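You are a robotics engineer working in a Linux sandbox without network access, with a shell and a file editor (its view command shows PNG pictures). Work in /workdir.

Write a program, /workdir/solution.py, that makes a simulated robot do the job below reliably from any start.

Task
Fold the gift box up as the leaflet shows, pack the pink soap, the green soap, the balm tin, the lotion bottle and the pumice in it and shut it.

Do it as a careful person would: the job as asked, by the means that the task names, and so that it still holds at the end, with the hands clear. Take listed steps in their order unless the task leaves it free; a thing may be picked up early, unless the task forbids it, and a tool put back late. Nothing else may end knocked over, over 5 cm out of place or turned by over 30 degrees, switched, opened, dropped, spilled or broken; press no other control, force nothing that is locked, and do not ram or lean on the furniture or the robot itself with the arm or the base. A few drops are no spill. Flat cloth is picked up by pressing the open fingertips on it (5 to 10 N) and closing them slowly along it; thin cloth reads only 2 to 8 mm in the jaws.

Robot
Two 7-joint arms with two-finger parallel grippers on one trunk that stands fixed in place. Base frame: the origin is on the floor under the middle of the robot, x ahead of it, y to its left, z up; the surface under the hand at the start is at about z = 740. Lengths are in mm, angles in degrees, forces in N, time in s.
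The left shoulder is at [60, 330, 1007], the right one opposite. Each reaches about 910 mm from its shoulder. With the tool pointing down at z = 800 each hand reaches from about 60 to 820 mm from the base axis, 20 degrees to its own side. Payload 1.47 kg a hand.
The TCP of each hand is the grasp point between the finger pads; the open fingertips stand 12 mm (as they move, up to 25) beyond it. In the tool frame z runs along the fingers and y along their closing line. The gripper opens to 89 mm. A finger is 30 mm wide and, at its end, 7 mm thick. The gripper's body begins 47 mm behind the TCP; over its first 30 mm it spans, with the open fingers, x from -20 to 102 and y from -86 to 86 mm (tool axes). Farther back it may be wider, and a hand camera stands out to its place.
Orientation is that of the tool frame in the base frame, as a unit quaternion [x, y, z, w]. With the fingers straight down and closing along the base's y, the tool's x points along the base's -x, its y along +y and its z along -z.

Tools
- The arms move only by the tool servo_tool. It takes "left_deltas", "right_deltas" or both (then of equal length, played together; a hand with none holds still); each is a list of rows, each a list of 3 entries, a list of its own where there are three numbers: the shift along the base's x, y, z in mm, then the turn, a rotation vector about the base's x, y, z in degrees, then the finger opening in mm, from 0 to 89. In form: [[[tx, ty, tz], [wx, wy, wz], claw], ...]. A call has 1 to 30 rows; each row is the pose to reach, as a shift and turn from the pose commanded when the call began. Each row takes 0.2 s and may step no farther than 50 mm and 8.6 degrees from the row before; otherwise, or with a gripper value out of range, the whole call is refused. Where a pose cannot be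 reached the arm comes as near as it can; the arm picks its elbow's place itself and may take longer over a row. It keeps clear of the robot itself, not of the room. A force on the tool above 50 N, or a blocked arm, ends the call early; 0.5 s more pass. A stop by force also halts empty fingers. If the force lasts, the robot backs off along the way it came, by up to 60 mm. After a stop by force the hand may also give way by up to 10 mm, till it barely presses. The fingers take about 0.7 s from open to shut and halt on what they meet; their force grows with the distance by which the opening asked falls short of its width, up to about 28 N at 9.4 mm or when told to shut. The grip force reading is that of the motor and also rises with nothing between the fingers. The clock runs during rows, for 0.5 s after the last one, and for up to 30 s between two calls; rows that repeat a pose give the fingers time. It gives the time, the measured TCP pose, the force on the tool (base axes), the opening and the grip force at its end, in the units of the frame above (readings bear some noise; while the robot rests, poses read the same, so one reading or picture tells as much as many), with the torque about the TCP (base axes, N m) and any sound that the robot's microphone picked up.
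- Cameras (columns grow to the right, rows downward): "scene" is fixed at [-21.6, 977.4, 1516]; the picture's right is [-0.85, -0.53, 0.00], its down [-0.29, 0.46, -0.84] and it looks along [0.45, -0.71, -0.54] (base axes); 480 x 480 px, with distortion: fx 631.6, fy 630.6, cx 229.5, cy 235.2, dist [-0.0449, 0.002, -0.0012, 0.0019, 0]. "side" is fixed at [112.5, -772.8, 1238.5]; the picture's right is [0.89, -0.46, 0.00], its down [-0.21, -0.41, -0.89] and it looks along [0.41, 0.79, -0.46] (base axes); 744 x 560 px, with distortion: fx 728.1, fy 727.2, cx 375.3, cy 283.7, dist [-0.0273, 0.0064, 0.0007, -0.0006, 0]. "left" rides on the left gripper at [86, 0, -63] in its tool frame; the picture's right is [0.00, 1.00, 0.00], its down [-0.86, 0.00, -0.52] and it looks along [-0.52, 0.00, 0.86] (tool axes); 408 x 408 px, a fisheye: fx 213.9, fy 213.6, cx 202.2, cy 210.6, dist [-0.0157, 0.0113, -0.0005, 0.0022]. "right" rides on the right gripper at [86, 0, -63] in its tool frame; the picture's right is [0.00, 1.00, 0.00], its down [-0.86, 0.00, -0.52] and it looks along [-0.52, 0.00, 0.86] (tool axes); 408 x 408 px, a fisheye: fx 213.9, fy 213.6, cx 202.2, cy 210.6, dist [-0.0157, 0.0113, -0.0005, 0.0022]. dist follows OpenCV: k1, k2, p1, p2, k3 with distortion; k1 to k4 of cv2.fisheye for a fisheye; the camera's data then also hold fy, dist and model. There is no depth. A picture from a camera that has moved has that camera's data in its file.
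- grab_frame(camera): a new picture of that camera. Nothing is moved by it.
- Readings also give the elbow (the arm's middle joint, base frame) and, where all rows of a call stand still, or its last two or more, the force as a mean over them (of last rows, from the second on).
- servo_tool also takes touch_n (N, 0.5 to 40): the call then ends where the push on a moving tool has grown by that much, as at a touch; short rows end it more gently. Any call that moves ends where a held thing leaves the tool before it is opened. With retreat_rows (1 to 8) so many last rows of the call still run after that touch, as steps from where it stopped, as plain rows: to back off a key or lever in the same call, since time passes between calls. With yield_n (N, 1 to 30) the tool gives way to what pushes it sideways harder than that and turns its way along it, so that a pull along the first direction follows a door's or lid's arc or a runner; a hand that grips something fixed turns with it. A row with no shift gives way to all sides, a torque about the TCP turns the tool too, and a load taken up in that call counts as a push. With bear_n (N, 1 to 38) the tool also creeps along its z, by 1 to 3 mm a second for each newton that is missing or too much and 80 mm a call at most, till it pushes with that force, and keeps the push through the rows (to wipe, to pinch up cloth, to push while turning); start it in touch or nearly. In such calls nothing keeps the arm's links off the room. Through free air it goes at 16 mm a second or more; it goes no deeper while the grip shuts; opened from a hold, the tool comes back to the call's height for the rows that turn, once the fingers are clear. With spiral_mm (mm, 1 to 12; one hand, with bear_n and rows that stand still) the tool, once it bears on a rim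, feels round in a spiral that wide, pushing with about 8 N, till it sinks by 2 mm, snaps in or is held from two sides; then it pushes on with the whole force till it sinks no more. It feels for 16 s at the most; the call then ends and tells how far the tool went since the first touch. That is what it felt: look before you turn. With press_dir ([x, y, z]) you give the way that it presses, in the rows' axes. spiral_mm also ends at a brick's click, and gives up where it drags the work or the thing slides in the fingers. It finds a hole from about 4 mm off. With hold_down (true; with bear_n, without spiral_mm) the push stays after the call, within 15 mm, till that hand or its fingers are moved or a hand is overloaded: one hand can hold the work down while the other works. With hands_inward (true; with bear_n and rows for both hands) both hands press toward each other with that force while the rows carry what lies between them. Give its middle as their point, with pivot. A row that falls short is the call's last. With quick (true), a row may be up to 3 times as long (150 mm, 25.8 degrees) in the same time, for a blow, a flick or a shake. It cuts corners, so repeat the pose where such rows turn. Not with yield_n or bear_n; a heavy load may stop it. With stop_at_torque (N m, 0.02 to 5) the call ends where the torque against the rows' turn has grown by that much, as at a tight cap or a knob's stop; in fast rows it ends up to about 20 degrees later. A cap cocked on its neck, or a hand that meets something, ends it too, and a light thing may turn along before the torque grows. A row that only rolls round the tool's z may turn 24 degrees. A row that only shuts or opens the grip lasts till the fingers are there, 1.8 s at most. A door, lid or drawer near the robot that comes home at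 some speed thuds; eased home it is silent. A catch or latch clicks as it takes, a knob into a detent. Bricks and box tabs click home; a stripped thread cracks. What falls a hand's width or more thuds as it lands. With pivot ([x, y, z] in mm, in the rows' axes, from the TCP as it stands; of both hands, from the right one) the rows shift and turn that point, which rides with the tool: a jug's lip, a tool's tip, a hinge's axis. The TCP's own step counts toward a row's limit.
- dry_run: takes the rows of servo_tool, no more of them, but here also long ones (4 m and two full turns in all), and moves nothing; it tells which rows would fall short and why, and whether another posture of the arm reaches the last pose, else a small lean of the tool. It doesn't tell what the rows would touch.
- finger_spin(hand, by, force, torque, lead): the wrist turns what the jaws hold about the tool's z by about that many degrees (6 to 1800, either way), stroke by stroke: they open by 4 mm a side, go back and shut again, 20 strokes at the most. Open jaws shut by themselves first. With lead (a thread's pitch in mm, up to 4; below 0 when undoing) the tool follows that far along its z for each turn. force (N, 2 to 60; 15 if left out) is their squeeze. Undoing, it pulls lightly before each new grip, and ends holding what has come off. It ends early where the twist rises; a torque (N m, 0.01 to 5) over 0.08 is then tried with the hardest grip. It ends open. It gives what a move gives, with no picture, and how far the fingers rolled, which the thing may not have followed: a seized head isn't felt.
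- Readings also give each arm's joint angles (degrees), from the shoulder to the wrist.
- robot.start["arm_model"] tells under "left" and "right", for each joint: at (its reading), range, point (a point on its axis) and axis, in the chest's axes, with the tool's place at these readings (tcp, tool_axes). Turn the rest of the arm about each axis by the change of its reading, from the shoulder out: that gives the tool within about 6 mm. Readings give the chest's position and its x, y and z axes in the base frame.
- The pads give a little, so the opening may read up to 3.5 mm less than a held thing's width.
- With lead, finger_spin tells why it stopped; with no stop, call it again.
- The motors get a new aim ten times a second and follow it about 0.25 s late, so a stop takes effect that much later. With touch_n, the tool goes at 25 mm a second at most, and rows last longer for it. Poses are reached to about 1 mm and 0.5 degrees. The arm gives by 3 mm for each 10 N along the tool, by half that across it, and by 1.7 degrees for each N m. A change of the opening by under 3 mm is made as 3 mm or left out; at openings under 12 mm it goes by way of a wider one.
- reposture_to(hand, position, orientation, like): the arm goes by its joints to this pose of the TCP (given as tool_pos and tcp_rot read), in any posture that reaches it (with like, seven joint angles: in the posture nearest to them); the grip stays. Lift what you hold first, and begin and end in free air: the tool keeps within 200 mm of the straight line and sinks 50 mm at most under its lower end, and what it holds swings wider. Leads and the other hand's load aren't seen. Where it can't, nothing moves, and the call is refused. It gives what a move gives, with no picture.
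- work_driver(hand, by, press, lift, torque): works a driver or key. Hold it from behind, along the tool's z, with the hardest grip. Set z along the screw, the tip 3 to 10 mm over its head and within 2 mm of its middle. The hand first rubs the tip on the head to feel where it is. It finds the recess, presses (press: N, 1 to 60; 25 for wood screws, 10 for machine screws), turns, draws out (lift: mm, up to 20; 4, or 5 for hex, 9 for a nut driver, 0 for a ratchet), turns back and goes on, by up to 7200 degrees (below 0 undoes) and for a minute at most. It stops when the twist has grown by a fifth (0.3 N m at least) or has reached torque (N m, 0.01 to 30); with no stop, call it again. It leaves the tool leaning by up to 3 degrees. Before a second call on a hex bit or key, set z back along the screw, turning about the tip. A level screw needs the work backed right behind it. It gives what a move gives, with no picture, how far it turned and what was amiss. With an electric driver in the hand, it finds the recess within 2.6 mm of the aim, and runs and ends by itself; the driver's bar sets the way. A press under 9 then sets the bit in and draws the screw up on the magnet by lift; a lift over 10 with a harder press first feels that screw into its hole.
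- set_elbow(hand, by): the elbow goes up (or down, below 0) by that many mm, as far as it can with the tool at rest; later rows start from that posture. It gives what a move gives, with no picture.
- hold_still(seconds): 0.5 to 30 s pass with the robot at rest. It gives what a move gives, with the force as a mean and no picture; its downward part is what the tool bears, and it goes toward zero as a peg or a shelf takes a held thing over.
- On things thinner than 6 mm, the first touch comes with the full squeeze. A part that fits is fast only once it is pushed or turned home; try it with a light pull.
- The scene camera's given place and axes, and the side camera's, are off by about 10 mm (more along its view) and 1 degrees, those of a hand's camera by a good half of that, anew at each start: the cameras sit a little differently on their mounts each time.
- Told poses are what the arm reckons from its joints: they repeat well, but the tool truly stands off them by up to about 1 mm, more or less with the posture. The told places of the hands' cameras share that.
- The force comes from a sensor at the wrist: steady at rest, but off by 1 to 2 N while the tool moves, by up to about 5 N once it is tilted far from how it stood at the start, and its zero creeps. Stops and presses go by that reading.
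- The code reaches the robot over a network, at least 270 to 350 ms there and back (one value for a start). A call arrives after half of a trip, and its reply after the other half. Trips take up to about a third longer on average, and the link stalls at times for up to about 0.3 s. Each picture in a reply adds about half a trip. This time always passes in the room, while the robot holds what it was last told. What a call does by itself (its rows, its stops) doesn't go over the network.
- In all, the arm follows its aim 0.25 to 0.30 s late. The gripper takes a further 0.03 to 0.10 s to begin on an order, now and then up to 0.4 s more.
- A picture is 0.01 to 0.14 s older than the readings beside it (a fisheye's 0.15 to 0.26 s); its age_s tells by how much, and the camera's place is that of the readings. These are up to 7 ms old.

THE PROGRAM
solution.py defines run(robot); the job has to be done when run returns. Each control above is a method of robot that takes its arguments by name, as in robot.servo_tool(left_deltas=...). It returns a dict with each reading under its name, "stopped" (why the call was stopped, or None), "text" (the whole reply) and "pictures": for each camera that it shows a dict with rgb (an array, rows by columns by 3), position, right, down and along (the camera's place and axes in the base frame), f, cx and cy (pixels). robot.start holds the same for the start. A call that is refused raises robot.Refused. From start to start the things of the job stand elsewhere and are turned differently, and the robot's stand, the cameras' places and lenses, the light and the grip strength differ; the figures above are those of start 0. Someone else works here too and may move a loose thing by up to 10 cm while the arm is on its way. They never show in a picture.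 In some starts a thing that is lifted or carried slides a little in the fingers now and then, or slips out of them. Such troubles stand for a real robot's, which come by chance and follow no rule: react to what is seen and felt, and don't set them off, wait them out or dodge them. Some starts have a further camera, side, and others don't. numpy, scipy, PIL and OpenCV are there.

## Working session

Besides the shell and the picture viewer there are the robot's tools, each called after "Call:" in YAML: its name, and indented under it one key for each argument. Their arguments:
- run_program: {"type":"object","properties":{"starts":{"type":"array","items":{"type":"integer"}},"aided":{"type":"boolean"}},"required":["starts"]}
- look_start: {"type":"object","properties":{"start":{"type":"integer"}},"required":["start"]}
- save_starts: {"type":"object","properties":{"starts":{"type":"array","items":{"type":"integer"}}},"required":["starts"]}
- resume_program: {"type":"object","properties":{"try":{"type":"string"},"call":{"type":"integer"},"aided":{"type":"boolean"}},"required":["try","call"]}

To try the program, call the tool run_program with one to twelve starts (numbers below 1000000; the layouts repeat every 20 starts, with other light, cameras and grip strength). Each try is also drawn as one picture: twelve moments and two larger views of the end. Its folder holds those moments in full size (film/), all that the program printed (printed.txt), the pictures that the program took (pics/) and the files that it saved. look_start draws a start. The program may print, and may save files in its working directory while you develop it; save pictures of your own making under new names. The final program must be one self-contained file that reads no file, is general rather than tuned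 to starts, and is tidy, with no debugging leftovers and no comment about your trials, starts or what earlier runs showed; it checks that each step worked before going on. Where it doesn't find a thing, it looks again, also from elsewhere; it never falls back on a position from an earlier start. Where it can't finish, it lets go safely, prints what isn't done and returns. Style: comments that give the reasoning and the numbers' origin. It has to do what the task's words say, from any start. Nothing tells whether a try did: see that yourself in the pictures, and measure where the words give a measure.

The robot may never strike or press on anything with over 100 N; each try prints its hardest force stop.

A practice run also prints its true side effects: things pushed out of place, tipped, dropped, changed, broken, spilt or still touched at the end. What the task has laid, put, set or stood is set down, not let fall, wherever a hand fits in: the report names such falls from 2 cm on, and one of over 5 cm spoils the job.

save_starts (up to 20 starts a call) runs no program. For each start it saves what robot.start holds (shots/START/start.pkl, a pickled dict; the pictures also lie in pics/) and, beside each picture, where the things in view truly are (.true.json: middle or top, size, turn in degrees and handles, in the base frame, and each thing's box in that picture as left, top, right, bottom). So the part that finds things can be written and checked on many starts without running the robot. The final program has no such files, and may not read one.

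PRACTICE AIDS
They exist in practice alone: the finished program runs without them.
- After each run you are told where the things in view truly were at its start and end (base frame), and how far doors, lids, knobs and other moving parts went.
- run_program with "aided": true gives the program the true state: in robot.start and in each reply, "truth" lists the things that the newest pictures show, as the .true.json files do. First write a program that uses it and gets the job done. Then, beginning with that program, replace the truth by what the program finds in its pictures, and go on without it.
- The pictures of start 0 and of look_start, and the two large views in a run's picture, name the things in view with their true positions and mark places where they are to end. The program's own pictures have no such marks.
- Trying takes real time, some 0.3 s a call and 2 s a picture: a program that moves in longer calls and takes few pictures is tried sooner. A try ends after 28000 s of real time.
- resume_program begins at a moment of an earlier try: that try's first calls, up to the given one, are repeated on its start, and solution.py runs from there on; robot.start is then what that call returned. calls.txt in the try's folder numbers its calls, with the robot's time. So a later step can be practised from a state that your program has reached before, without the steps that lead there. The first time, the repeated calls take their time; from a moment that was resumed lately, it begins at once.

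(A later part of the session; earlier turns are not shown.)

Call:
run_program:
  starts: [62,68,41,69,23,24,25,26]
  aided: true

```text
start 62: the program ran to its end; ended at 1236 s after 564 calls; force stops 0; side effects: none; picture: runs/064_start62/film.png
truly, at the start (base frame, mm): gift box middle [433.0, 160.0, 741.0], turned -115.0 degrees; pink soap middle [545.0, -208.0, 759.0], turned 173.0 degrees; gift box inside top [435.0, 159.0, 743.0], turned -115.0 degrees; green soap middle [416.0, -273.0, 759.0], turned 173.0 degrees; balm tin middle [426.0, -188.0, 758.0], turned 173.0 degrees; lotion bottle middle [530.0, -287.0, 759.0], turned 173.0 degrees; pumice middle [515.0, -365.0, 759.0], turned 173.0 degrees; gift box fittings board middle [464.0, -289.0, 744.0], turned 173.0 degrees; gift box right side middle [382.0, 51.0, 741.0], turned to 0.0 degrees (shut 90.0, open 0.0); gift box right back ear middle [471.0, 9.0, 741.0], turned to 0.0 degrees (shut 90.0, open 0.0); gift box right front ear middle [292.0, 93.0, 741.0], turned to -0.0 degrees (shut 90.0, open 0.0); gift box back wall middle [522.0, 118.0, 741.0], turned to -0.0 degrees (shut 90.0, open 0.0); gift box front wall middle [344.0, 202.0, 741.0], turned to -0.0 degrees (shut 90.0, open 0.0); gift box wall top middle [319.0, 213.0, 741.0], turned to -0.0 degrees (shut 90.0, open 0.0); gift box right lid wing middle [562.0, -22.0, 741.0], turned to 0.0 degrees (shut 90.0, open 0.0); gift box inner wall middle [295.0, 225.0, 741.0], turned to -0.0 degrees (shut 90.0, open 0.0)
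truly, at the end (base frame, mm): gift box middle [361.0, 140.0, 741.0], turned -85.0 degrees; pink soap middle [333.0, 197.0, 753.0], turned 5.0 degrees; gift box inside top [363.0, 140.0, 743.0], turned -85.0 degrees; green soap middle [338.0, 143.0, 753.0], turned 5.0 degrees; balm tin middle [393.0, 197.0, 752.0], turned -77.0 degrees; lotion bottle middle [398.0, 107.0, 753.0], turned -85.0 degrees; pumice middle [343.0, 89.0, 753.0], turned 6.0 degrees; gift box right lid wing middle [372.0, 48.0, 770.0], turned to 87.7 degrees (shut 90.0, open 0.0); gift box right side middle [371.0, 44.0, 766.0], turned to 89.3 degrees (shut 90.0, open 0.0); gift box left lid wing middle [354.0, 233.0, 770.0], turned to 87.7 degrees (shut 90.0, open 0.0); gift box left back ear middle [423.0, 216.0, 766.0], turned to 95.1 degrees (shut 90.0, open 0.0); gift box left side middle [352.0, 237.0, 766.0], turned to 89.3 degrees (shut 90.0, open 0.0); gift box right back ear middle [436.0, 77.0, 766.0], turned to 94.7 degrees (shut 90.0, open 0.0); gift box lid middle [366.0, 141.0, 788.0], turned to 90.2 degrees (shut 90.0, open 0.0); gift box right front ear middle [297.0, 66.0, 766.0], turned to 89.6 degrees (shut 90.0, open 0.0); gift box back wall middle [435.0, 147.0, 766.0], turned to 90.7 degrees (shut 90.0, open 0.0)
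truly, parts that move: gift box right side turns from 90 (shut) to 0 (open) degrees: 0 at the start, 0 to 139.5 on the way, 89.3 at the end; gift box right back ear turns from 90 (shut) to 0 (open) degrees: 0 at the start, -10.4 to 164.3 on the way, 94.7 at the end; gift box right front ear turns from 90 (shut) to 0 (open) degrees: -0 at the start, -10.5 to 158.3 on the way, 89.6 at the end; gift box back wall turns from 90 (shut) to 0 (open) degrees: -0 at the start, -0.2 to 90.7 on the way, 90.7 at the end; gift box front wall turns from 90 (shut) to 0 (open) degrees: -0 at the start, -0.2 to 90.6 on the way, 89.5 at the end; gift box wall top turns from 90 (shut) to 0 (open) degrees: -0 at the start, -0 to 81.9 on the way, 80.3 at the end; gift box right lid wing turns from 90 (shut) to 0 (open) degrees: 0 at the start, 0 to 94.6 on the way, 87.7 at the end; gift box inner wall turns from 90 (shut) to 0 (open) degrees: -0 at the start, -0 to 121.5 on the way, 98.7 at the end
[118] trying again: the right front ear caught on something
[224] trying again: the finger did not meet the table beside the front wall

start 68: the program ran to its end; ended at 1108 s after 526 calls; force stops 0; side effects: none; picture: runs/064_start68/film.png
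truly, at the start (base frame, mm): gift box middle [421.0, 260.0, 741.0], turned -81.0 degrees; pink soap middle [443.0, -287.0, 759.0], turned 54.0 degrees; gift box inside top [423.0, 260.0, 743.0], turned -81.0 degrees; green soap middle [448.0, -143.0, 759.0], turned 54.0 degrees; balm tin middle [517.0, -192.0, 758.0], turned 54.0 degrees; lotion bottle middle [381.0, -236.0, 759.0], turned 54.0 degrees; pumice middle [319.0, -185.0, 759.0], turned 54.0 degrees; gift box right side middle [440.0, 141.0, 741.0], turned to 0.0 degrees (shut 90.0, open 0.0); gift box right back ear middle [536.0, 156.0, 741.0], turned to 0.0 degrees (shut 90.0, open 0.0); gift box right front ear middle [341.0, 126.0, 741.0], turned to -0.0 degrees (shut 90.0, open 0.0); gift box front wall middle [324.0, 245.0, 741.0], turned to -0.0 degrees (shut 90.0, open 0.0); gift box back wall middle [518.0, 275.0, 741.0], turned to -0.0 degrees (shut 90.0, open 0.0); gift box wall top middle [297.0, 241.0, 741.0], turned to -0.0 degrees (shut 90.0, open 0.0); gift box fittings board middle [411.0, -177.0, 744.0], turned 54.0 degrees; gift box inner wall middle [270.0, 237.0, 741.0], turned to -0.0 degrees (shut 90.0, open 0.0); gift box right lid wing middle [630.0, 181.0, 741.0], turned to 0.0 degrees (shut 90.0, open 0.0)
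truly, at the end (base frame, mm): gift box middle [337.0, 180.0, 741.0], turned -87.0 degrees; pink soap middle [310.0, 239.0, 753.0], turned -178.0 degrees; gift box inside top [339.0, 180.0, 743.0], turned -87.0 degrees; green soap middle [313.0, 184.0, 753.0], turned -177.0 degrees; balm tin middle [370.0, 232.0, 752.0], turned 163.0 degrees; lotion bottle middle [373.0, 156.0, 753.0], turned 93.0 degrees; pumice middle [316.0, 128.0, 753.0], turned -177.0 degrees; gift box right lid wing middle [344.0, 88.0, 771.0], turned to 87.6 degrees (shut 90.0, open 0.0); gift box left lid wing middle [333.0, 273.0, 771.0], turned to 87.7 degrees (shut 90.0, open 0.0); gift box right side middle [343.0, 83.0, 766.0], turned to 89.2 degrees (shut 90.0, open 0.0); gift box left side middle [332.0, 277.0, 766.0], turned to 89.3 degrees (shut 90.0, open 0.0); gift box left back ear middle [401.0, 254.0, 766.0], turned to 94.6 degrees (shut 90.0, open 0.0); gift box right back ear middle [410.0, 114.0, 766.0], turned to 94.0 degrees (shut 90.0, open 0.0); gift box lid middle [341.0, 180.0, 789.0], turned to 89.5 degrees (shut 90.0, open 0.0); gift box right front ear middle [270.0, 109.0, 766.0], turned to 89.6 degrees (shut 90.0, open 0.0); gift box back wall middle [411.0, 184.0, 766.0], turned to 90.7 degrees (shut 90.0, open 0.0)
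truly, parts that move: gift box right side turns from 90 (shut) to 0 (open) degrees: 0 at the start, 0 to 139.1 on the way, 89.2 at the end; gift box right back ear turns from 90 (shut) to 0 (open) degrees: 0 at the start, -9.4 to 163.2 on the way, 94 at the end; gift box right front ear turns from 90 (shut) to 0 (open) degrees: -0 at the start, -9.4 to 154.5 on the way, 89.6 at the end; gift box front wall turns from 90 (shut) to 0 (open) degrees: -0 at the start, -0.2 to 90.7 on the way, 89.5 at the end; gift box back wall turns from 90 (shut) to 0 (open) degrees: -0 at the start, -0.2 to 90.7 on the way, 90.7 at the end; gift box wall top turns from 90 (shut) to 0 (open) degrees: -0 at the start, -0 to 82.7 on the way, 81.3 at the end; gift box inner wall turns from 90 (shut) to 0 (open) degrees: -0 at the start, -0 to 123.9 on the way, 97.8 at the end; gift box right lid wing turns from 90 (shut) to 0 (open) degrees: 0 at the start, 0 to 95.2 on the way, 87.6 at the end
[388] trying again: the pink soap is no longer where it was seen

start 41: the program ran to its end; ended at 1216 s after 571 calls; force stops 1, the hardest at 50 N; side effects: none; picture: runs/064_start41/film.png
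truly, at the start (base frame, mm): gift box middle [415.0, 181.0, 741.0], turned -68.0 degrees; pink soap middle [388.0, -167.0, 759.0], turned -56.0 degrees; gift box inside top [416.0, 182.0, 743.0], turned -68.0 degrees; green soap middle [521.0, -222.0, 759.0], turned -56.0 degrees; balm tin middle [451.0, -270.0, 758.0], turned -56.0 degrees; lotion bottle middle [457.0, -127.0, 759.0], turned -56.0 degrees; pumice middle [526.0, -86.0, 759.0], turned -56.0 degrees; gift box right side middle [459.0, 69.0, 741.0], turned to 0.0 degrees (shut 90.0, open 0.0); gift box right back ear middle [550.0, 105.0, 741.0], turned to 0.0 degrees (shut 90.0, open 0.0); gift box back wall middle [506.0, 217.0, 741.0], turned to -0.0 degrees (shut 90.0, open 0.0); gift box right front ear middle [366.0, 32.0, 741.0], turned to -0.0 degrees (shut 90.0, open 0.0); gift box front wall middle [323.0, 145.0, 741.0], turned to -0.0 degrees (shut 90.0, open 0.0); gift box fittings board middle [502.0, -175.0, 744.0], turned -56.0 degrees; gift box wall top middle [298.0, 135.0, 741.0], turned to -0.0 degrees (shut 90.0, open 0.0); gift box inner wall middle [273.0, 125.0, 741.0], turned to 0.0 degrees (shut 90.0, open 0.0); gift box right lid wing middle [636.0, 150.0, 741.0], turned to 0.0 degrees (shut 90.0, open 0.0)
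truly, at the end (base frame, mm): gift box middle [349.0, 222.0, 741.0], turned -87.0 degrees; pink soap middle [321.0, 281.0, 753.0], turned 2.0 degrees; gift box inside top [351.0, 222.0, 743.0], turned -87.0 degrees; green soap middle [323.0, 226.0, 753.0], turned 2.0 degrees; balm tin middle [381.0, 275.0, 752.0], turned 51.0 degrees; lotion bottle middle [385.0, 185.0, 753.0], turned -88.0 degrees; pumice middle [326.0, 170.0, 753.0], turned 3.0 degrees; gift box right lid wing middle [355.0, 129.0, 771.0], turned to 87.6 degrees (shut 90.0, open 0.0); gift box left lid wing middle [346.0, 314.0, 771.0], turned to 87.8 degrees (shut 90.0, open 0.0); gift box right side middle [354.0, 125.0, 766.0], turned to 89.2 degrees (shut 90.0, open 0.0); gift box left side middle [344.0, 318.0, 766.0], turned to 89.7 degrees (shut 90.0, open 0.0); gift box left back ear middle [414.0, 295.0, 766.0], turned to 95.0 degrees (shut 90.0, open 0.0); gift box right back ear middle [421.0, 155.0, 766.0], turned to 94.4 degrees (shut 90.0, open 0.0); gift box lid middle [353.0, 222.0, 789.0], turned to 89.7 degrees (shut 90.0, open 0.0); gift box right front ear middle [281.0, 151.0, 766.0], turned to 89.6 degrees (shut 90.0, open 0.0); gift box left front ear middle [275.0, 286.0, 766.0], turned to 89.6 degrees (shut 90.0, open 0.0)
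truly, parts that move: gift box right side turns from 90 (shut) to 0 (open) degrees: 0 at the start, 0 to 139.1 on the way, 89.2 at the end; gift box right back ear turns from 90 (shut) to 0 (open) degrees: 0 at the start, -9.6 to 162.6 on the way, 94.4 at the end; gift box back wall turns from 90 (shut) to 0 (open) degrees: -0 at the start, -0.2 to 90.7 on the way, 90.7 at the end; gift box right front ear turns from 90 (shut) to 0 (open) degrees: -0 at the start, -9.6 to 158.4 on the way, 89.6 at the end; gift box front wall turns from 90 (shut) to 0 (open) degrees: -0 at the start, -0.2 to 90.7 on the way, 89.5 at the end; gift box wall top turns from 90 (shut) to 0 (open) degrees: -0 at the start, -0 to 83.4 on the way, 81.7 at the end; gift box inner wall turns from 90 (shut) to 0 (open) degrees: 0 at the start, 0 to 126.3 on the way, 97.3 at the end; gift box right lid wing turns from 90 (shut) to 0 (open) degrees: 0 at the start, 0 to 94.3 on the way, 87.6 at the end
[377] trying again: stopped in row 3 (left hand): the force on the tool passed its limit a
[438] trying again: the pink soap is no longer where it was seen

start 69: the program ran to its end; ended at 1144 s after 529 calls; force stops 0; side effects: none; picture: runs/064_start69/film.png
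truly, at the start (base frame, mm): gift box middle [348.0, 236.0, 741.0], turned -42.0 degrees; pink soap middle [302.0, -280.0, 759.0], turned -38.0 degrees; gift box inside top [349.0, 237.0, 743.0], turned -42.0 degrees; green soap middle [446.0, -290.0, 759.0], turned -38.0 degrees; balm tin middle [394.0, -357.0, 758.0], turned -38.0 degrees; lotion bottle middle [355.0, -220.0, 759.0], turned -38.0 degrees; pumice middle [408.0, -160.0, 759.0], turned -38.0 degrees; gift box fittings board middle [412.0, -252.0, 744.0], turned -38.0 degrees; gift box right front ear middle [370.0, 81.0, 741.0], turned to -0.0 degrees (shut 90.0, open 0.0); gift box right side middle [437.0, 155.0, 741.0], turned to 0.0 degrees (shut 90.0, open 0.0); gift box right back ear middle [503.0, 227.0, 741.0], turned to 0.0 degrees (shut 90.0, open 0.0); gift box front wall middle [282.0, 163.0, 741.0], turned to -0.0 degrees (shut 90.0, open 0.0); gift box wall top middle [264.0, 143.0, 741.0], turned to -0.0 degrees (shut 90.0, open 0.0); gift box inner wall middle [245.0, 123.0, 741.0], turned to -0.0 degrees (shut 90.0, open 0.0); gift box back wall middle [414.0, 309.0, 741.0], turned to -0.0 degrees (shut 90.0, open 0.0); gift box right lid wing middle [561.0, 305.0, 741.0], turned to 0.0 degrees (shut 90.0, open 0.0)
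truly, at the end (base frame, mm): gift box middle [315.0, 176.0, 741.0], turned -85.0 degrees; pink soap middle [284.0, 233.0, 753.0], turned 4.0 degrees; gift box inside top [316.0, 176.0, 743.0], turned -85.0 degrees; green soap middle [288.0, 178.0, 753.0], turned 5.0 degrees; balm tin middle [345.0, 229.0, 752.0], turned 83.0 degrees; lotion bottle middle [351.0, 140.0, 753.0], turned -86.0 degrees; pumice middle [292.0, 123.0, 753.0], turned 4.0 degrees; gift box right lid wing middle [324.0, 84.0, 771.0], turned to 87.7 degrees (shut 90.0, open 0.0); gift box left lid wing middle [309.0, 269.0, 771.0], turned to 87.7 degrees (shut 90.0, open 0.0); gift box right side middle [323.0, 80.0, 766.0], turned to 89.2 degrees (shut 90.0, open 0.0); gift box left side middle [307.0, 273.0, 766.0], turned to 89.2 degrees (shut 90.0, open 0.0); gift box left back ear middle [378.0, 251.0, 766.0], turned to 92.9 degrees (shut 90.0, open 0.0); gift box right back ear middle [389.0, 112.0, 766.0], turned to 93.7 degrees (shut 90.0, open 0.0); gift box lid middle [319.0, 176.0, 789.0], turned to 90.0 degrees (shut 90.0, open 0.0); gift box right front ear middle [250.0, 103.0, 766.0], turned to 89.6 degrees (shut 90.0, open 0.0); gift box back wall middle [388.0, 182.0, 766.0], turned to 90.6 degrees (shut 90.0, open 0.0)
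truly, parts that move: gift box right front ear turns from 90 (shut) to 0 (open) degrees: -0 at the start, -9.5 to 160.4 on the way, 89.6 at the end; gift box right side turns from 90 (shut) to 0 (open) degrees: 0 at the start, 0 to 139.1 on the way, 89.2 at the end; gift box right back ear turns from 90 (shut) to 0 (open) degrees: 0 at the start, -9.5 to 163.5 on the way, 93.7 at the end; gift box front wall turns from 90 (shut) to 0 (open) degrees: -0 at the start, -0.1 to 90.6 on the way, 89.5 at the end; gift box wall top turns from 90 (shut) to 0 (open) degrees: -0 at the start, -0 to 82.5 on the way, 80.9 at the end; gift box inner wall turns from 90 (shut) to 0 (open) degrees: -0 at the start, -0 to 122.6 on the way, 98.2 at the end; gift box back wall turns from 90 (shut) to 0 (open) degrees: -0 at the start, -0.3 to 90.6 on the way, 90.6 at the end; gift box right lid wing turns from 90 (shut) to 0 (open) degrees: 0 at the start, 0 to 96.4 on the way, 87.7 at the end
[427] trying again: the balm tin is no longer where it was seen

start 23: the program ran to its end; ended at 1252 s after 596 calls; force stops 0; side effects: none; picture: runs/064_start23/film.png
truly, at the start (base frame, mm): gift box middle [479.0, 242.0, 741.0], turned -57.0 degrees; pink soap middle [599.0, -132.0, 759.0], turned 110.0 degrees; gift box inside top [480.0, 243.0, 743.0], turned -57.0 degrees; green soap middle [484.0, -45.0, 759.0], turned 110.0 degrees; balm tin middle [564.0, -17.0, 758.0], turned 110.0 degrees; lotion bottle middle [522.0, -154.0, 759.0], turned 110.0 degrees; pumice middle [445.0, -176.0, 759.0], turned 110.0 degrees; gift box left side middle [412.0, 343.0, 741.0], turned to 0.0 degrees (shut 90.0, open 0.0); gift box front wall middle [397.0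, 188.0, 741.0], turned to -0.0 degrees (shut 90.0, open 0.0); gift box wall top middle [374.0, 173.0, 741.0], turned to -0.0 degrees (shut 90.0, open 0.0); gift box left front ear middle [329.0, 288.0, 741.0], turned to -0.0 degrees (shut 90.0, open 0.0); gift box back wall middle [561.0, 296.0, 741.0], turned to -0.0 degrees (shut 90.0, open 0.0); gift box inner wall middle [352.0, 158.0, 741.0], turned to -0.0 degrees (shut 90.0, open 0.0); gift box left back ear middle [494.0, 397.0, 741.0], turned to 0.0 degrees (shut 90.0, open 0.0); gift box right side middle [545.0, 142.0, 741.0], turned to 0.0 degrees (shut 90.0, open 0.0); gift box fittings board middle [491.0, -96.0, 744.0], turned 110.0 degrees
truly, at the end (base frame, mm): gift box middle [350.0, 221.0, 741.0], turned -88.0 degrees; pink soap middle [324.0, 279.0, 753.0], turned -178.0 degrees; gift box inside top [352.0, 221.0, 743.0], turned -88.0 degrees; green soap middle [326.0, 223.0, 753.0], turned -178.0 degrees; balm tin middle [384.0, 273.0, 752.0], turned -160.0 degrees; lotion bottle middle [385.0, 199.0, 753.0], turned 92.0 degrees; pumice middle [327.0, 167.0, 753.0], turned -179.0 degrees; gift box right lid wing middle [354.0, 128.0, 771.0], turned to 87.6 degrees (shut 90.0, open 0.0); gift box left lid wing middle [348.0, 314.0, 771.0], turned to 87.7 degrees (shut 90.0, open 0.0); gift box right side middle [353.0, 124.0, 766.0], turned to 89.1 degrees (shut 90.0, open 0.0); gift box left side middle [347.0, 318.0, 766.0], turned to 89.3 degrees (shut 90.0, open 0.0); gift box left back ear middle [417.0, 293.0, 766.0], turned to 92.7 degrees (shut 90.0, open 0.0); gift box right back ear middle [421.0, 153.0, 766.0], turned to 93.3 degrees (shut 90.0, open 0.0); gift box lid middle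 [354.0, 221.0, 789.0], turned to 89.6 degrees (shut 90.0, open 0.0); gift box right front ear middle [281.0, 151.0, 766.0], turned to 89.6 degrees (shut 90.0, open 0.0); gift box left front ear middle [277.0, 286.0, 766.0], turned to 89.6 degrees (shut 90.0, open 0.0)
truly, parts that move: gift box left side turns from 90 (shut) to 0 (open) degrees: 0 at the start, 0 to 138.6 on the way, 89.3 at the end; gift box front wall turns from 90 (shut) to 0 (open) degrees: -0 at the start, -0.2 to 90.7 on the way, 89.5 at the end; gift box wall top turns from 90 (shut) to 0 (open) degrees: -0 at the start, -0 to 80.1 on the way, 77.7 at the end; gift box left front ear turns from 90 (shut) to 0 (open) degrees: -0 at the start, -8.6 to 156.4 on the way, 89.6 at the end; gift box back wall turns from 90 (shut) to 0 (open) degrees: -0 at the start, -0.2 to 90.6 on the way, 90.6 at the end; gift box inner wall turns from 90 (shut) to 0 (open) degrees: -0 at the start, -0 to 126.2 on the way, 101.2 at the end; gift box left back ear turns from 90 (shut) to 0 (open) degrees: 0 at the start, -8.5 to 160.7 on the way, 92.7 at the end; gift box right side turns from 90 (shut) to 0 (open) degrees: 0 at the start, 0 to 138.6 on the way, 89.1 at the end
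[115] trying again: the right front ear caught on something
[529] trying again: stopped in row 11 (right hand): the held thing left the tool; the comm

start 24: the program ran to its end; ended at 1205 s after 550 calls; force stops 0; side effects: none; picture: runs/064_start24/film.png
truly, at the start (base frame, mm): gift box middle [478.0, 228.0, 741.0], turned -66.0 degrees; pink soap middle [414.0, -244.0, 759.0], turned -46.0 degrees; gift box inside top [480.0, 229.0, 743.0], turned -66.0 degrees; green soap middle [555.0, -274.0, 759.0], turned -46.0 degrees; balm tin middle [495.0, -333.0, 758.0], turned -46.0 degrees; lotion bottle middle [475.0, -192.0, 759.0], turned -46.0 degrees; pumice middle [536.0, -139.0, 759.0], turned -46.0 degrees; gift box right front ear middle [437.0, 77.0, 741.0], turned to -0.0 degrees (shut 90.0, open 0.0); gift box inner wall middle [339.0, 165.0, 741.0], turned to -0.0 degrees (shut 90.0, open 0.0); gift box wall top middle [364.0, 177.0, 741.0], turned to -0.0 degrees (shut 90.0, open 0.0); gift box front wall middle [389.0, 188.0, 741.0], turned to -0.0 degrees (shut 90.0, open 0.0); gift box fittings board middle [528.0, -231.0, 744.0], turned -46.0 degrees; gift box right side middle [528.0, 118.0, 741.0], turned to 0.0 degrees (shut 90.0, open 0.0); gift box left front ear middle [338.0, 297.0, 741.0], turned to -0.0 degrees (shut 90.0, open 0.0); gift box right back ear middle [617.0, 159.0, 741.0], turned to 0.0 degrees (shut 90.0, open 0.0); gift box back wall middle [568.0, 269.0, 741.0], turned to -0.0 degrees (shut 90.0, open 0.0)
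truly, at the end (base frame, mm): gift box middle [398.0, 139.0, 741.0], turned -87.0 degrees; pink soap middle [370.0, 195.0, 753.0], turned 3.0 degrees; gift box inside top [400.0, 139.0, 743.0], turned -87.0 degrees; green soap middle [373.0, 140.0, 753.0], turned 3.0 degrees; balm tin middle [430.0, 191.0, 752.0], turned 77.0 degrees; lotion bottle middle [434.0, 100.0, 753.0], turned -87.0 degrees; pumice middle [376.0, 84.0, 753.0], turned 3.0 degrees; gift box right lid wing middle [404.0, 47.0, 770.0], turned to 87.7 degrees (shut 90.0, open 0.0); gift box left lid wing middle [395.0, 232.0, 770.0], turned to 87.8 degrees (shut 90.0, open 0.0); gift box right side middle [403.0, 43.0, 766.0], turned to 89.2 degrees (shut 90.0, open 0.0); gift box left side middle [393.0, 236.0, 766.0], turned to 89.7 degrees (shut 90.0, open 0.0); gift box left back ear middle [464.0, 212.0, 766.0], turned to 93.2 degrees (shut 90.0, open 0.0); gift box right back ear middle [471.0, 73.0, 766.0], turned to 93.0 degrees (shut 90.0, open 0.0); gift box lid middle [402.0, 140.0, 789.0], turned to 90.1 degrees (shut 90.0, open 0.0); gift box right front ear middle [330.0, 69.0, 766.0], turned to 89.6 degrees (shut 90.0, open 0.0); gift box left front ear middle [324.0, 203.0, 766.0], turned to 89.6 degrees (shut 90.0, open 0.0)
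truly, parts that move: gift box right front ear turns from 90 (shut) to 0 (open) degrees: -0 at the start, -8.3 to 154.3 on the way, 89.6 at the end; gift box inner wall turns from 90 (shut) to 0 (open) degrees: -0 at the start, -0 to 123 on the way, 96.7 at the end; gift box wall top turns from 90 (shut) to 0 (open) degrees: -0 at the start, -0 to 83.7 on the way, 82.3 at the end; gift box front wall turns from 90 (shut) to 0 (open) degrees: -0 at the start, -0.1 to 90.7 on the way, 89.4 at the end; gift box right side turns from 90 (shut) to 0 (open) degrees: 0 at the start, 0 to 138.5 on the way, 89.2 at the end; gift box left front ear turns from 90 (shut) to 0 (open) degrees: -0 at the start, -10.1 to 156 on the way, 89.6 at the end; gift box right back ear turns from 90 (shut) to 0 (open) degrees: 0 at the start, -8.3 to 162.1 on the way, 93 at the end; gift box back wall turns from 90 (shut) to 0 (open) degrees: -0 at the start, -0.2 to 90.6 on the way, 90.6 at the end
[433] trying again: the green soap is no longer where it was seen

start 25: the program ran to its end; ended at 1243 s after 574 calls; force stops 0; side effects: none; picture: runs/064_start25/film.png
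truly, at the start (base frame, mm): gift box middle [371.0, 322.0, 741.0], turned -73.0 degrees; pink soap middle [462.0, -200.0, 759.0], turned 24.0 degrees; gift box inside top [372.0, 322.0, 743.0], turned -73.0 degrees; green soap middle [540.0, -79.0, 759.0], turned 24.0 degrees; balm tin middle [574.0, -156.0, 758.0], turned 24.0 degrees; lotion bottle middle [435.0, -125.0, 759.0], turned 24.0 degrees; pumice middle [407.0, -50.0, 759.0], turned 24.0 degrees; gift box right back ear middle [500.0, 236.0, 741.0], turned to 0.0 degrees (shut 90.0, open 0.0); gift box right side middle [407.0, 206.0, 741.0], turned to 0.0 degrees (shut 90.0, open 0.0); gift box fittings board middle [490.0, -90.0, 744.0], turned 24.0 degrees; gift box right lid wing middle [589.0, 275.0, 741.0], turned to 0.0 degrees (shut 90.0, open 0.0); gift box back wall middle [464.0, 351.0, 741.0], turned to -0.0 degrees (shut 90.0, open 0.0); gift box lid middle [553.0, 379.0, 741.0], turned to 0.0 degrees (shut 90.0, open 0.0); gift box right front ear middle [311.0, 177.0, 741.0], turned to -0.0 degrees (shut 90.0, open 0.0); gift box front wall middle [277.0, 292.0, 741.0], turned to -0.0 degrees (shut 90.0, open 0.0); gift box lid flap middle [638.0, 405.0, 741.0], turned to 0.0 degrees (shut 90.0, open 0.0)
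truly, at the end (base frame, mm): gift box middle [353.0, 219.0, 741.0], turned -86.0 degrees; pink soap middle [324.0, 271.0, 753.0], turned -176.0 degrees; gift box inside top [355.0, 219.0, 743.0], turned -86.0 degrees; green soap middle [328.0, 219.0, 753.0], turned -176.0 degrees; balm tin middle [383.0, 268.0, 752.0], turned 133.0 degrees; lotion bottle middle [390.0, 193.0, 753.0], turned 94.0 degrees; pumice middle [333.0, 161.0, 753.0], turned -176.0 degrees; gift box right lid wing middle [361.0, 126.0, 770.0], turned to 87.7 degrees (shut 90.0, open 0.0); gift box right side middle [360.0, 122.0, 766.0], turned to 89.4 degrees (shut 90.0, open 0.0); gift box left lid wing middle [348.0, 311.0, 770.0], turned to 87.7 degrees (shut 90.0, open 0.0); gift box left side middle [346.0, 315.0, 766.0], turned to 89.3 degrees (shut 90.0, open 0.0); gift box left back ear middle [417.0, 293.0, 766.0], turned to 93.6 degrees (shut 90.0, open 0.0); gift box right back ear middle [427.0, 154.0, 766.0], turned to 93.4 degrees (shut 90.0, open 0.0); gift box lid middle [358.0, 219.0, 788.0], turned to 90.4 degrees (shut 90.0, open 0.0); gift box right front ear middle [287.0, 146.0, 766.0], turned to 89.6 degrees (shut 90.0, open 0.0); gift box back wall middle [427.0, 224.0, 766.0], turned to 90.6 degrees (shut 90.0, open 0.0)
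truly, parts that move: gift box right back ear turns from 90 (shut) to 0 (open) degrees: 0 at the start, -10.6 to 164.3 on the way, 93.4 at the end; gift box right side turns from 90 (shut) to 0 (open) degrees: 0 at the start, 0 to 139.6 on the way, 89.4 at the end; gift box right lid wing turns from 90 (shut) to 0 (open) degrees: 0 at the start, 0 to 93.7 on the way, 87.7 at the end; gift box back wall turns from 90 (shut) to 0 (open) degrees: -0 at the start, -0.2 to 90.6 on the way, 90.6 at the end; gift box lid turns from 90 (shut) to 0 (open) degrees: 0 at the start, -1.4 to 90.4 on the way, 90.4 at the end; gift box right front ear turns from 90 (shut) to 0 (open) degrees: -0 at the start, -10.6 to 158.2 on the way, 89.6 at the end; gift box front wall turns from 90 (shut) to 0 (open) degrees: -0 at the start, -0.1 to 90.6 on the way, 89.5 at the end; gift box lid flap turns from 90 (shut) to 0 (open) degrees: 0 at the start, 0 to 172 on the way, 100.8 at the end

start 26: the program ran to its end; ended at 1269 s after 589 calls; force stops 0; side effects: none; picture: runs/064_start26/film.png
truly, at the start (base frame, mm): gift box middle [478.0, 248.0, 741.0], turned -86.0 degrees; pink soap middle [527.0, -84.0, 759.0], turned 160.0 degrees; gift box inside top [479.0, 248.0, 743.0], turned -86.0 degrees; green soap middle [387.0, -119.0, 759.0], turned 160.0 degrees; balm tin middle [416.0, -39.0, 758.0], turned 160.0 degrees; lotion bottle middle [496.0, -158.0, 759.0], turned 160.0 degrees; pumice middle [464.0, -231.0, 759.0], turned 160.0 degrees; gift box right side middle [485.0, 128.0, 741.0], turned to 0.0 degrees (shut 90.0, open 0.0); gift box front wall middle [380.0, 242.0, 741.0], turned to -0.0 degrees (shut 90.0, open 0.0); gift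 box fittings board middle [431.0, -145.0, 744.0], turned 160.0 degrees; gift box right front ear middle [385.0, 122.0, 741.0], turned to -0.0 degrees (shut 90.0, open 0.0); gift box wall top middle [352.0, 241.0, 741.0], turned to -0.0 degrees (shut 90.0, open 0.0); gift box back wall middle [576.0, 254.0, 741.0], turned to -0.0 degrees (shut 90.0, open 0.0); gift box right back ear middle [583.0, 134.0, 741.0], turned to 0.0 degrees (shut 90.0, open 0.0); gift box inner wall middle [325.0, 239.0, 741.0], turned to -0.0 degrees (shut 90.0, open 0.0); gift box left side middle [470.0, 369.0, 741.0], turned to 0.0 degrees (shut 90.0, open 0.0)
truly, at the end (base frame, mm): gift box middle [356.0, 201.0, 741.0], turned -87.0 degrees; pink soap middle [328.0, 252.0, 753.0], turned -177.0 degrees; gift box inside top [358.0, 201.0, 743.0], turned -87.0 degrees; green soap middle [330.0, 204.0, 753.0], turned -176.0 degrees; balm tin middle [387.0, 254.0, 752.0], turned -120.0 degrees; lotion bottle middle [390.0, 182.0, 753.0], turned 94.0 degrees; pumice middle [331.0, 148.0, 753.0], turned -177.0 degrees; gift box right lid wing middle [363.0, 109.0, 771.0], turned to 87.7 degrees (shut 90.0, open 0.0); gift box left lid wing middle [352.0, 294.0, 771.0], turned to 87.7 degrees (shut 90.0, open 0.0); gift box right side middle [362.0, 105.0, 766.0], turned to 89.2 degrees (shut 90.0, open 0.0); gift box left side middle [350.0, 298.0, 766.0], turned to 89.5 degrees (shut 90.0, open 0.0); gift box left back ear middle [420.0, 275.0, 766.0], turned to 94.5 degrees (shut 90.0, open 0.0); gift box right back ear middle [428.0, 136.0, 766.0], turned to 95.4 degrees (shut 90.0, open 0.0); gift box lid middle [361.0, 202.0, 789.0], turned to 89.7 degrees (shut 90.0, open 0.0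); gift box right front ear middle [289.0, 130.0, 766.0], turned to 89.6 degrees (shut 90.0, open 0.0); gift box left front ear middle [281.0, 264.0, 766.0], turned to 89.6 degrees (shut 90.0, open 0.0)
truly, parts that move: gift box right side turns from 90 (shut) to 0 (open) degrees: 0 at the start, 0 to 139.3 on the way, 89.2 at the end; gift box front wall turns from 90 (shut) to 0 (open) degrees: -0 at the start, -0.2 to 90.6 on the way, 89.5 at the end; gift box right front ear turns from 90 (shut) to 0 (open) degrees: -0 at the start, -10 to 156.5 on the way, 89.6 at the end; gift box wall top turns from 90 (shut) to 0 (open) degrees: -0 at the start, -0 to 83.1 on the way, 81.5 at the end; gift box back wall turns from 90 (shut) to 0 (open) degrees: -0 at the start, -0.2 to 90.7 on the way, 90.7 at the end; gift box right back ear turns from 90 (shut) to 0 (open) degrees: 0 at the start, -10 to 165.7 on the way, 95.4 at the end; gift box inner wall turns from 90 (shut) to 0 (open) degrees: -0 at the start, -0 to 121.5 on the way, 97.6 at the end; gift box left side turns from 90 (shut) to 0 (open) degrees: 0 at the start, 0 to 139.4 on the way, 89.5 at the end
[212] trying again: the finger did not meet the table beside the front wall
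[536] trying again: the wings did not go in
```

```bash
cd /workdir; for r in 62 23; do grep -B6 -A1 "caught on" runs/064_start$r/log.txt | cut -c1-170; grep -A14 "caught on" runs/064_start$r/log.txt | tail -5 | cut -c1-170; echo; done; grep -B14 -A2 "passed its limit" runs/064_start41/log.txt | cut -c1-200 | head -22
```

```text
[114 262s]        r tip [ 139.4 -104.7  110.6] F [-0.1  0.2  0.2] w 0.0 e3  rs=83 rbe=-1 rfe=-1 ls=83
[115 262s]   see1 207/215 box [474.6 163.9] -74.2 err [-0.  -0.4] -0.2 ls=86/83 rs=83/83
[115 262s]   step right front ear right
[116 264s]        r tip [ 139.  -104.6    3.9] F [-0.1  0.2 -0.3] w 0.0 e8  rs=83 rbe=-1 rfe=-1 ls=83
[117 269s]        r tip [ 65.9 -96.6   6.2] F [-0.1 -0.3  0.8] w 0.0 e1 ['touch_n'] rs=91 rbe=-1 rfe=74 ls=83
[118 270s]        r tip [  90.9 -110.7    8.6] F [ 0.2  0.4 -0.2] w 0.0 e6  rs=83 rbe=-1 rfe=37 ls=83
trying again: the right front ear caught on something
[118 270s]   at upset l tip [-29.9   1.4   8.2] F [-2.9 -1.1 29.1] w 0.0 e119 | r tip [  90.9 -110.7    8.6] F [ 0.2  0.4 -0.2] w 0.0 e6
[138 307s]        r tip [ 108.6 -103.8    8. ] F [ 0.  -0.2  0. ] w 0.0 e7  rs=83 rbe=-1 rfe=37 ls=82
[139 312s]        r tip [ 68.4 -44.1  12.6] F [-0.1 -0.7  0.1] w 0.0 e9 ['touch_n'] rs=79 rbe=-1 rfe=158 ls=82
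[140 315s]        r tip [  83.2 -103.5    9.4] F [ 0.3 -0.2  0. ] w 0.0 e4  rs=78 rbe=-1 rfe=83 ls=82
[141 318s]        r tip [141.6 105.4 115. ] F [ 0.2 -0.5 -0.2] w 0.0 e6  rs=78 rbe=-1 rfe=83 ls=82
[142 319s]        r tip [141.6 105.8 115. ] F [-0.  -0.1 -0.2] w 0.0 e6  rs=78 rbe=-1 rfe=83 ls=82

[111 246s]        r tip [ 141.1 -103.3  110.8] F [-0.5  0.6  0.2] w 0.0 e12  ls=82 rs=82 rfe=-1 rbe=-1
[112 246s]   see1 207/215 box [416.8 241.2] -85.3 err [0.9 0.7] -0.3 ls=82/82 rs=83/82
[112 246s]   step right front ear right
[113 249s]        r tip [ 140.7 -104.1    3.8] F [-0.4  0.7  0.5] w 0.0 e35  ls=82 rs=82 rfe=-1 rbe=-1
[114 253s]        r tip [  83.6 -105.2    6.3] F [ 0.3 -0.2  1.5] w 0.0 e33 ['touch_n'] ls=82 rs=88 rfe=47 rbe=-1
[115 254s]        r tip [  91.1 -110.5    7.3] F [0.1 0.8 0.3] w 0.0 e33  ls=82 rs=83 rfe=34 rbe=-1
trying again: the right front ear caught on something
[115 254s]   at upset l tip [-29.4  -0.2   7.7] F [-3.7 -1.4 29. ] w 0.0 e92 | r tip [  91.1 -110.5    7.3] F [0.1 0.8 0.3] w 0.0 e33
[135 292s]        r tip [ 141.7 -103.5    7.8] F [-0.1  0.9  0.4] w 0.0 e27  ls=82 rs=82 rfe=22 rbe=-1
[136 298s]        r tip [ 68.9 -44.3  12. ] F [-0.7  0.2  0.1] w 0.0 e14 ['touch_n'] ls=82 rs=78 rfe=160 rbe=-1
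[137 301s]        r tip [  83.2 -103.6    8.6] F [-0.3  0.4  0.1] w 0.0 e24  ls=82 rs=77 rfe=83 rbe=-1
[138 303s]        r tip [141.9 106.6 114.1] F [-0.2  0.5  0.2] w 0.0 e16  ls=82 rs=77 rfe=83 rbe=-1
[139 304s]        r tip [142.  106.1 114.6] F [-0.1  0.6  0.3] w 0.0 e16  ls=82 rs=77 rfe=83 rbe=-1

[352 740s]        r tip [ 82.3 107.3   7.9] F [0.3 0.3 0.8] w 0.0 e8  rbe=80 rw=44 lbe=95 lw=46 fl=103
[353 745s]        r tip [69.9 46.  11.9] F [-0.3  0.5  1.1] w 0.0 e19 ['touch_n'] rbe=162 rw=44 lbe=95 lw=46 fl=103
[355 751s]        r tip [ 82.4 107.6   8.4] F [0.2 0.2 0.9] w 0.0 e9  rbe=94 rw=44 lbe=95 lw=46 fl=103
[365 767s]   parked left
[365 767s]   jump left 0 off 185
[366 771s]   see2 518/521 box [346.4 216.1] -85.1 err [-0.1 -0.6] -0.1 fl=106/103 lbe=88/95 lw=43/46 rbe=96/93 rw=47/44
[366 771s] == group ['back wall']
[366 771s]   spare 13
[366 771s]   carry_out
[367 774s]   jump left 30 off 170
[372 786s]   hold l tip [-30.9 -10.8   8.1] F [ 1.1  3.  12.3] w 0.0 e94
[375 792s]   see1 293/320 box [346.8 217.9] -85.4 err [-0.8  0.9] -0.4 fl=106/103 lbe=88/95 lw=43/46 rbe=96/93 rw=48/44
[375 792s]   step back wall right
[376 796s]        r tip [ 99.3 185.   16. ] F [0.4 0.5 0.7] w 70.0 e9  rbe=93 rw=44 lbe=95 lw=46 fl=103
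   ~[377] stopped in row 3 (left hand): the force on the tool passed its limit at 50 N (the readings are from after the stop); the commanded pose is now the mea []
trying again: stopped in row 3 (left hand): the force on the tool passed its limit at 50 N (the readings are from after the stop); the commanded pose is now the measured one
[377 798s]   at upset l tip [-29.6 -11.6   8.5] F [ 0.4 -0.   1.2] w 0.0 e93 | r tip [ 92.3 184.9  17.4] F [-0.1 -0.3  0.7] w 3.3 e8
[378 799s]        r tip [ 92.3 184.9  17. ] F [0.4 0.5 0.7] w 34.1 e7  rbe=93 rw=47 lbe=95 lw=46 fl=103
```

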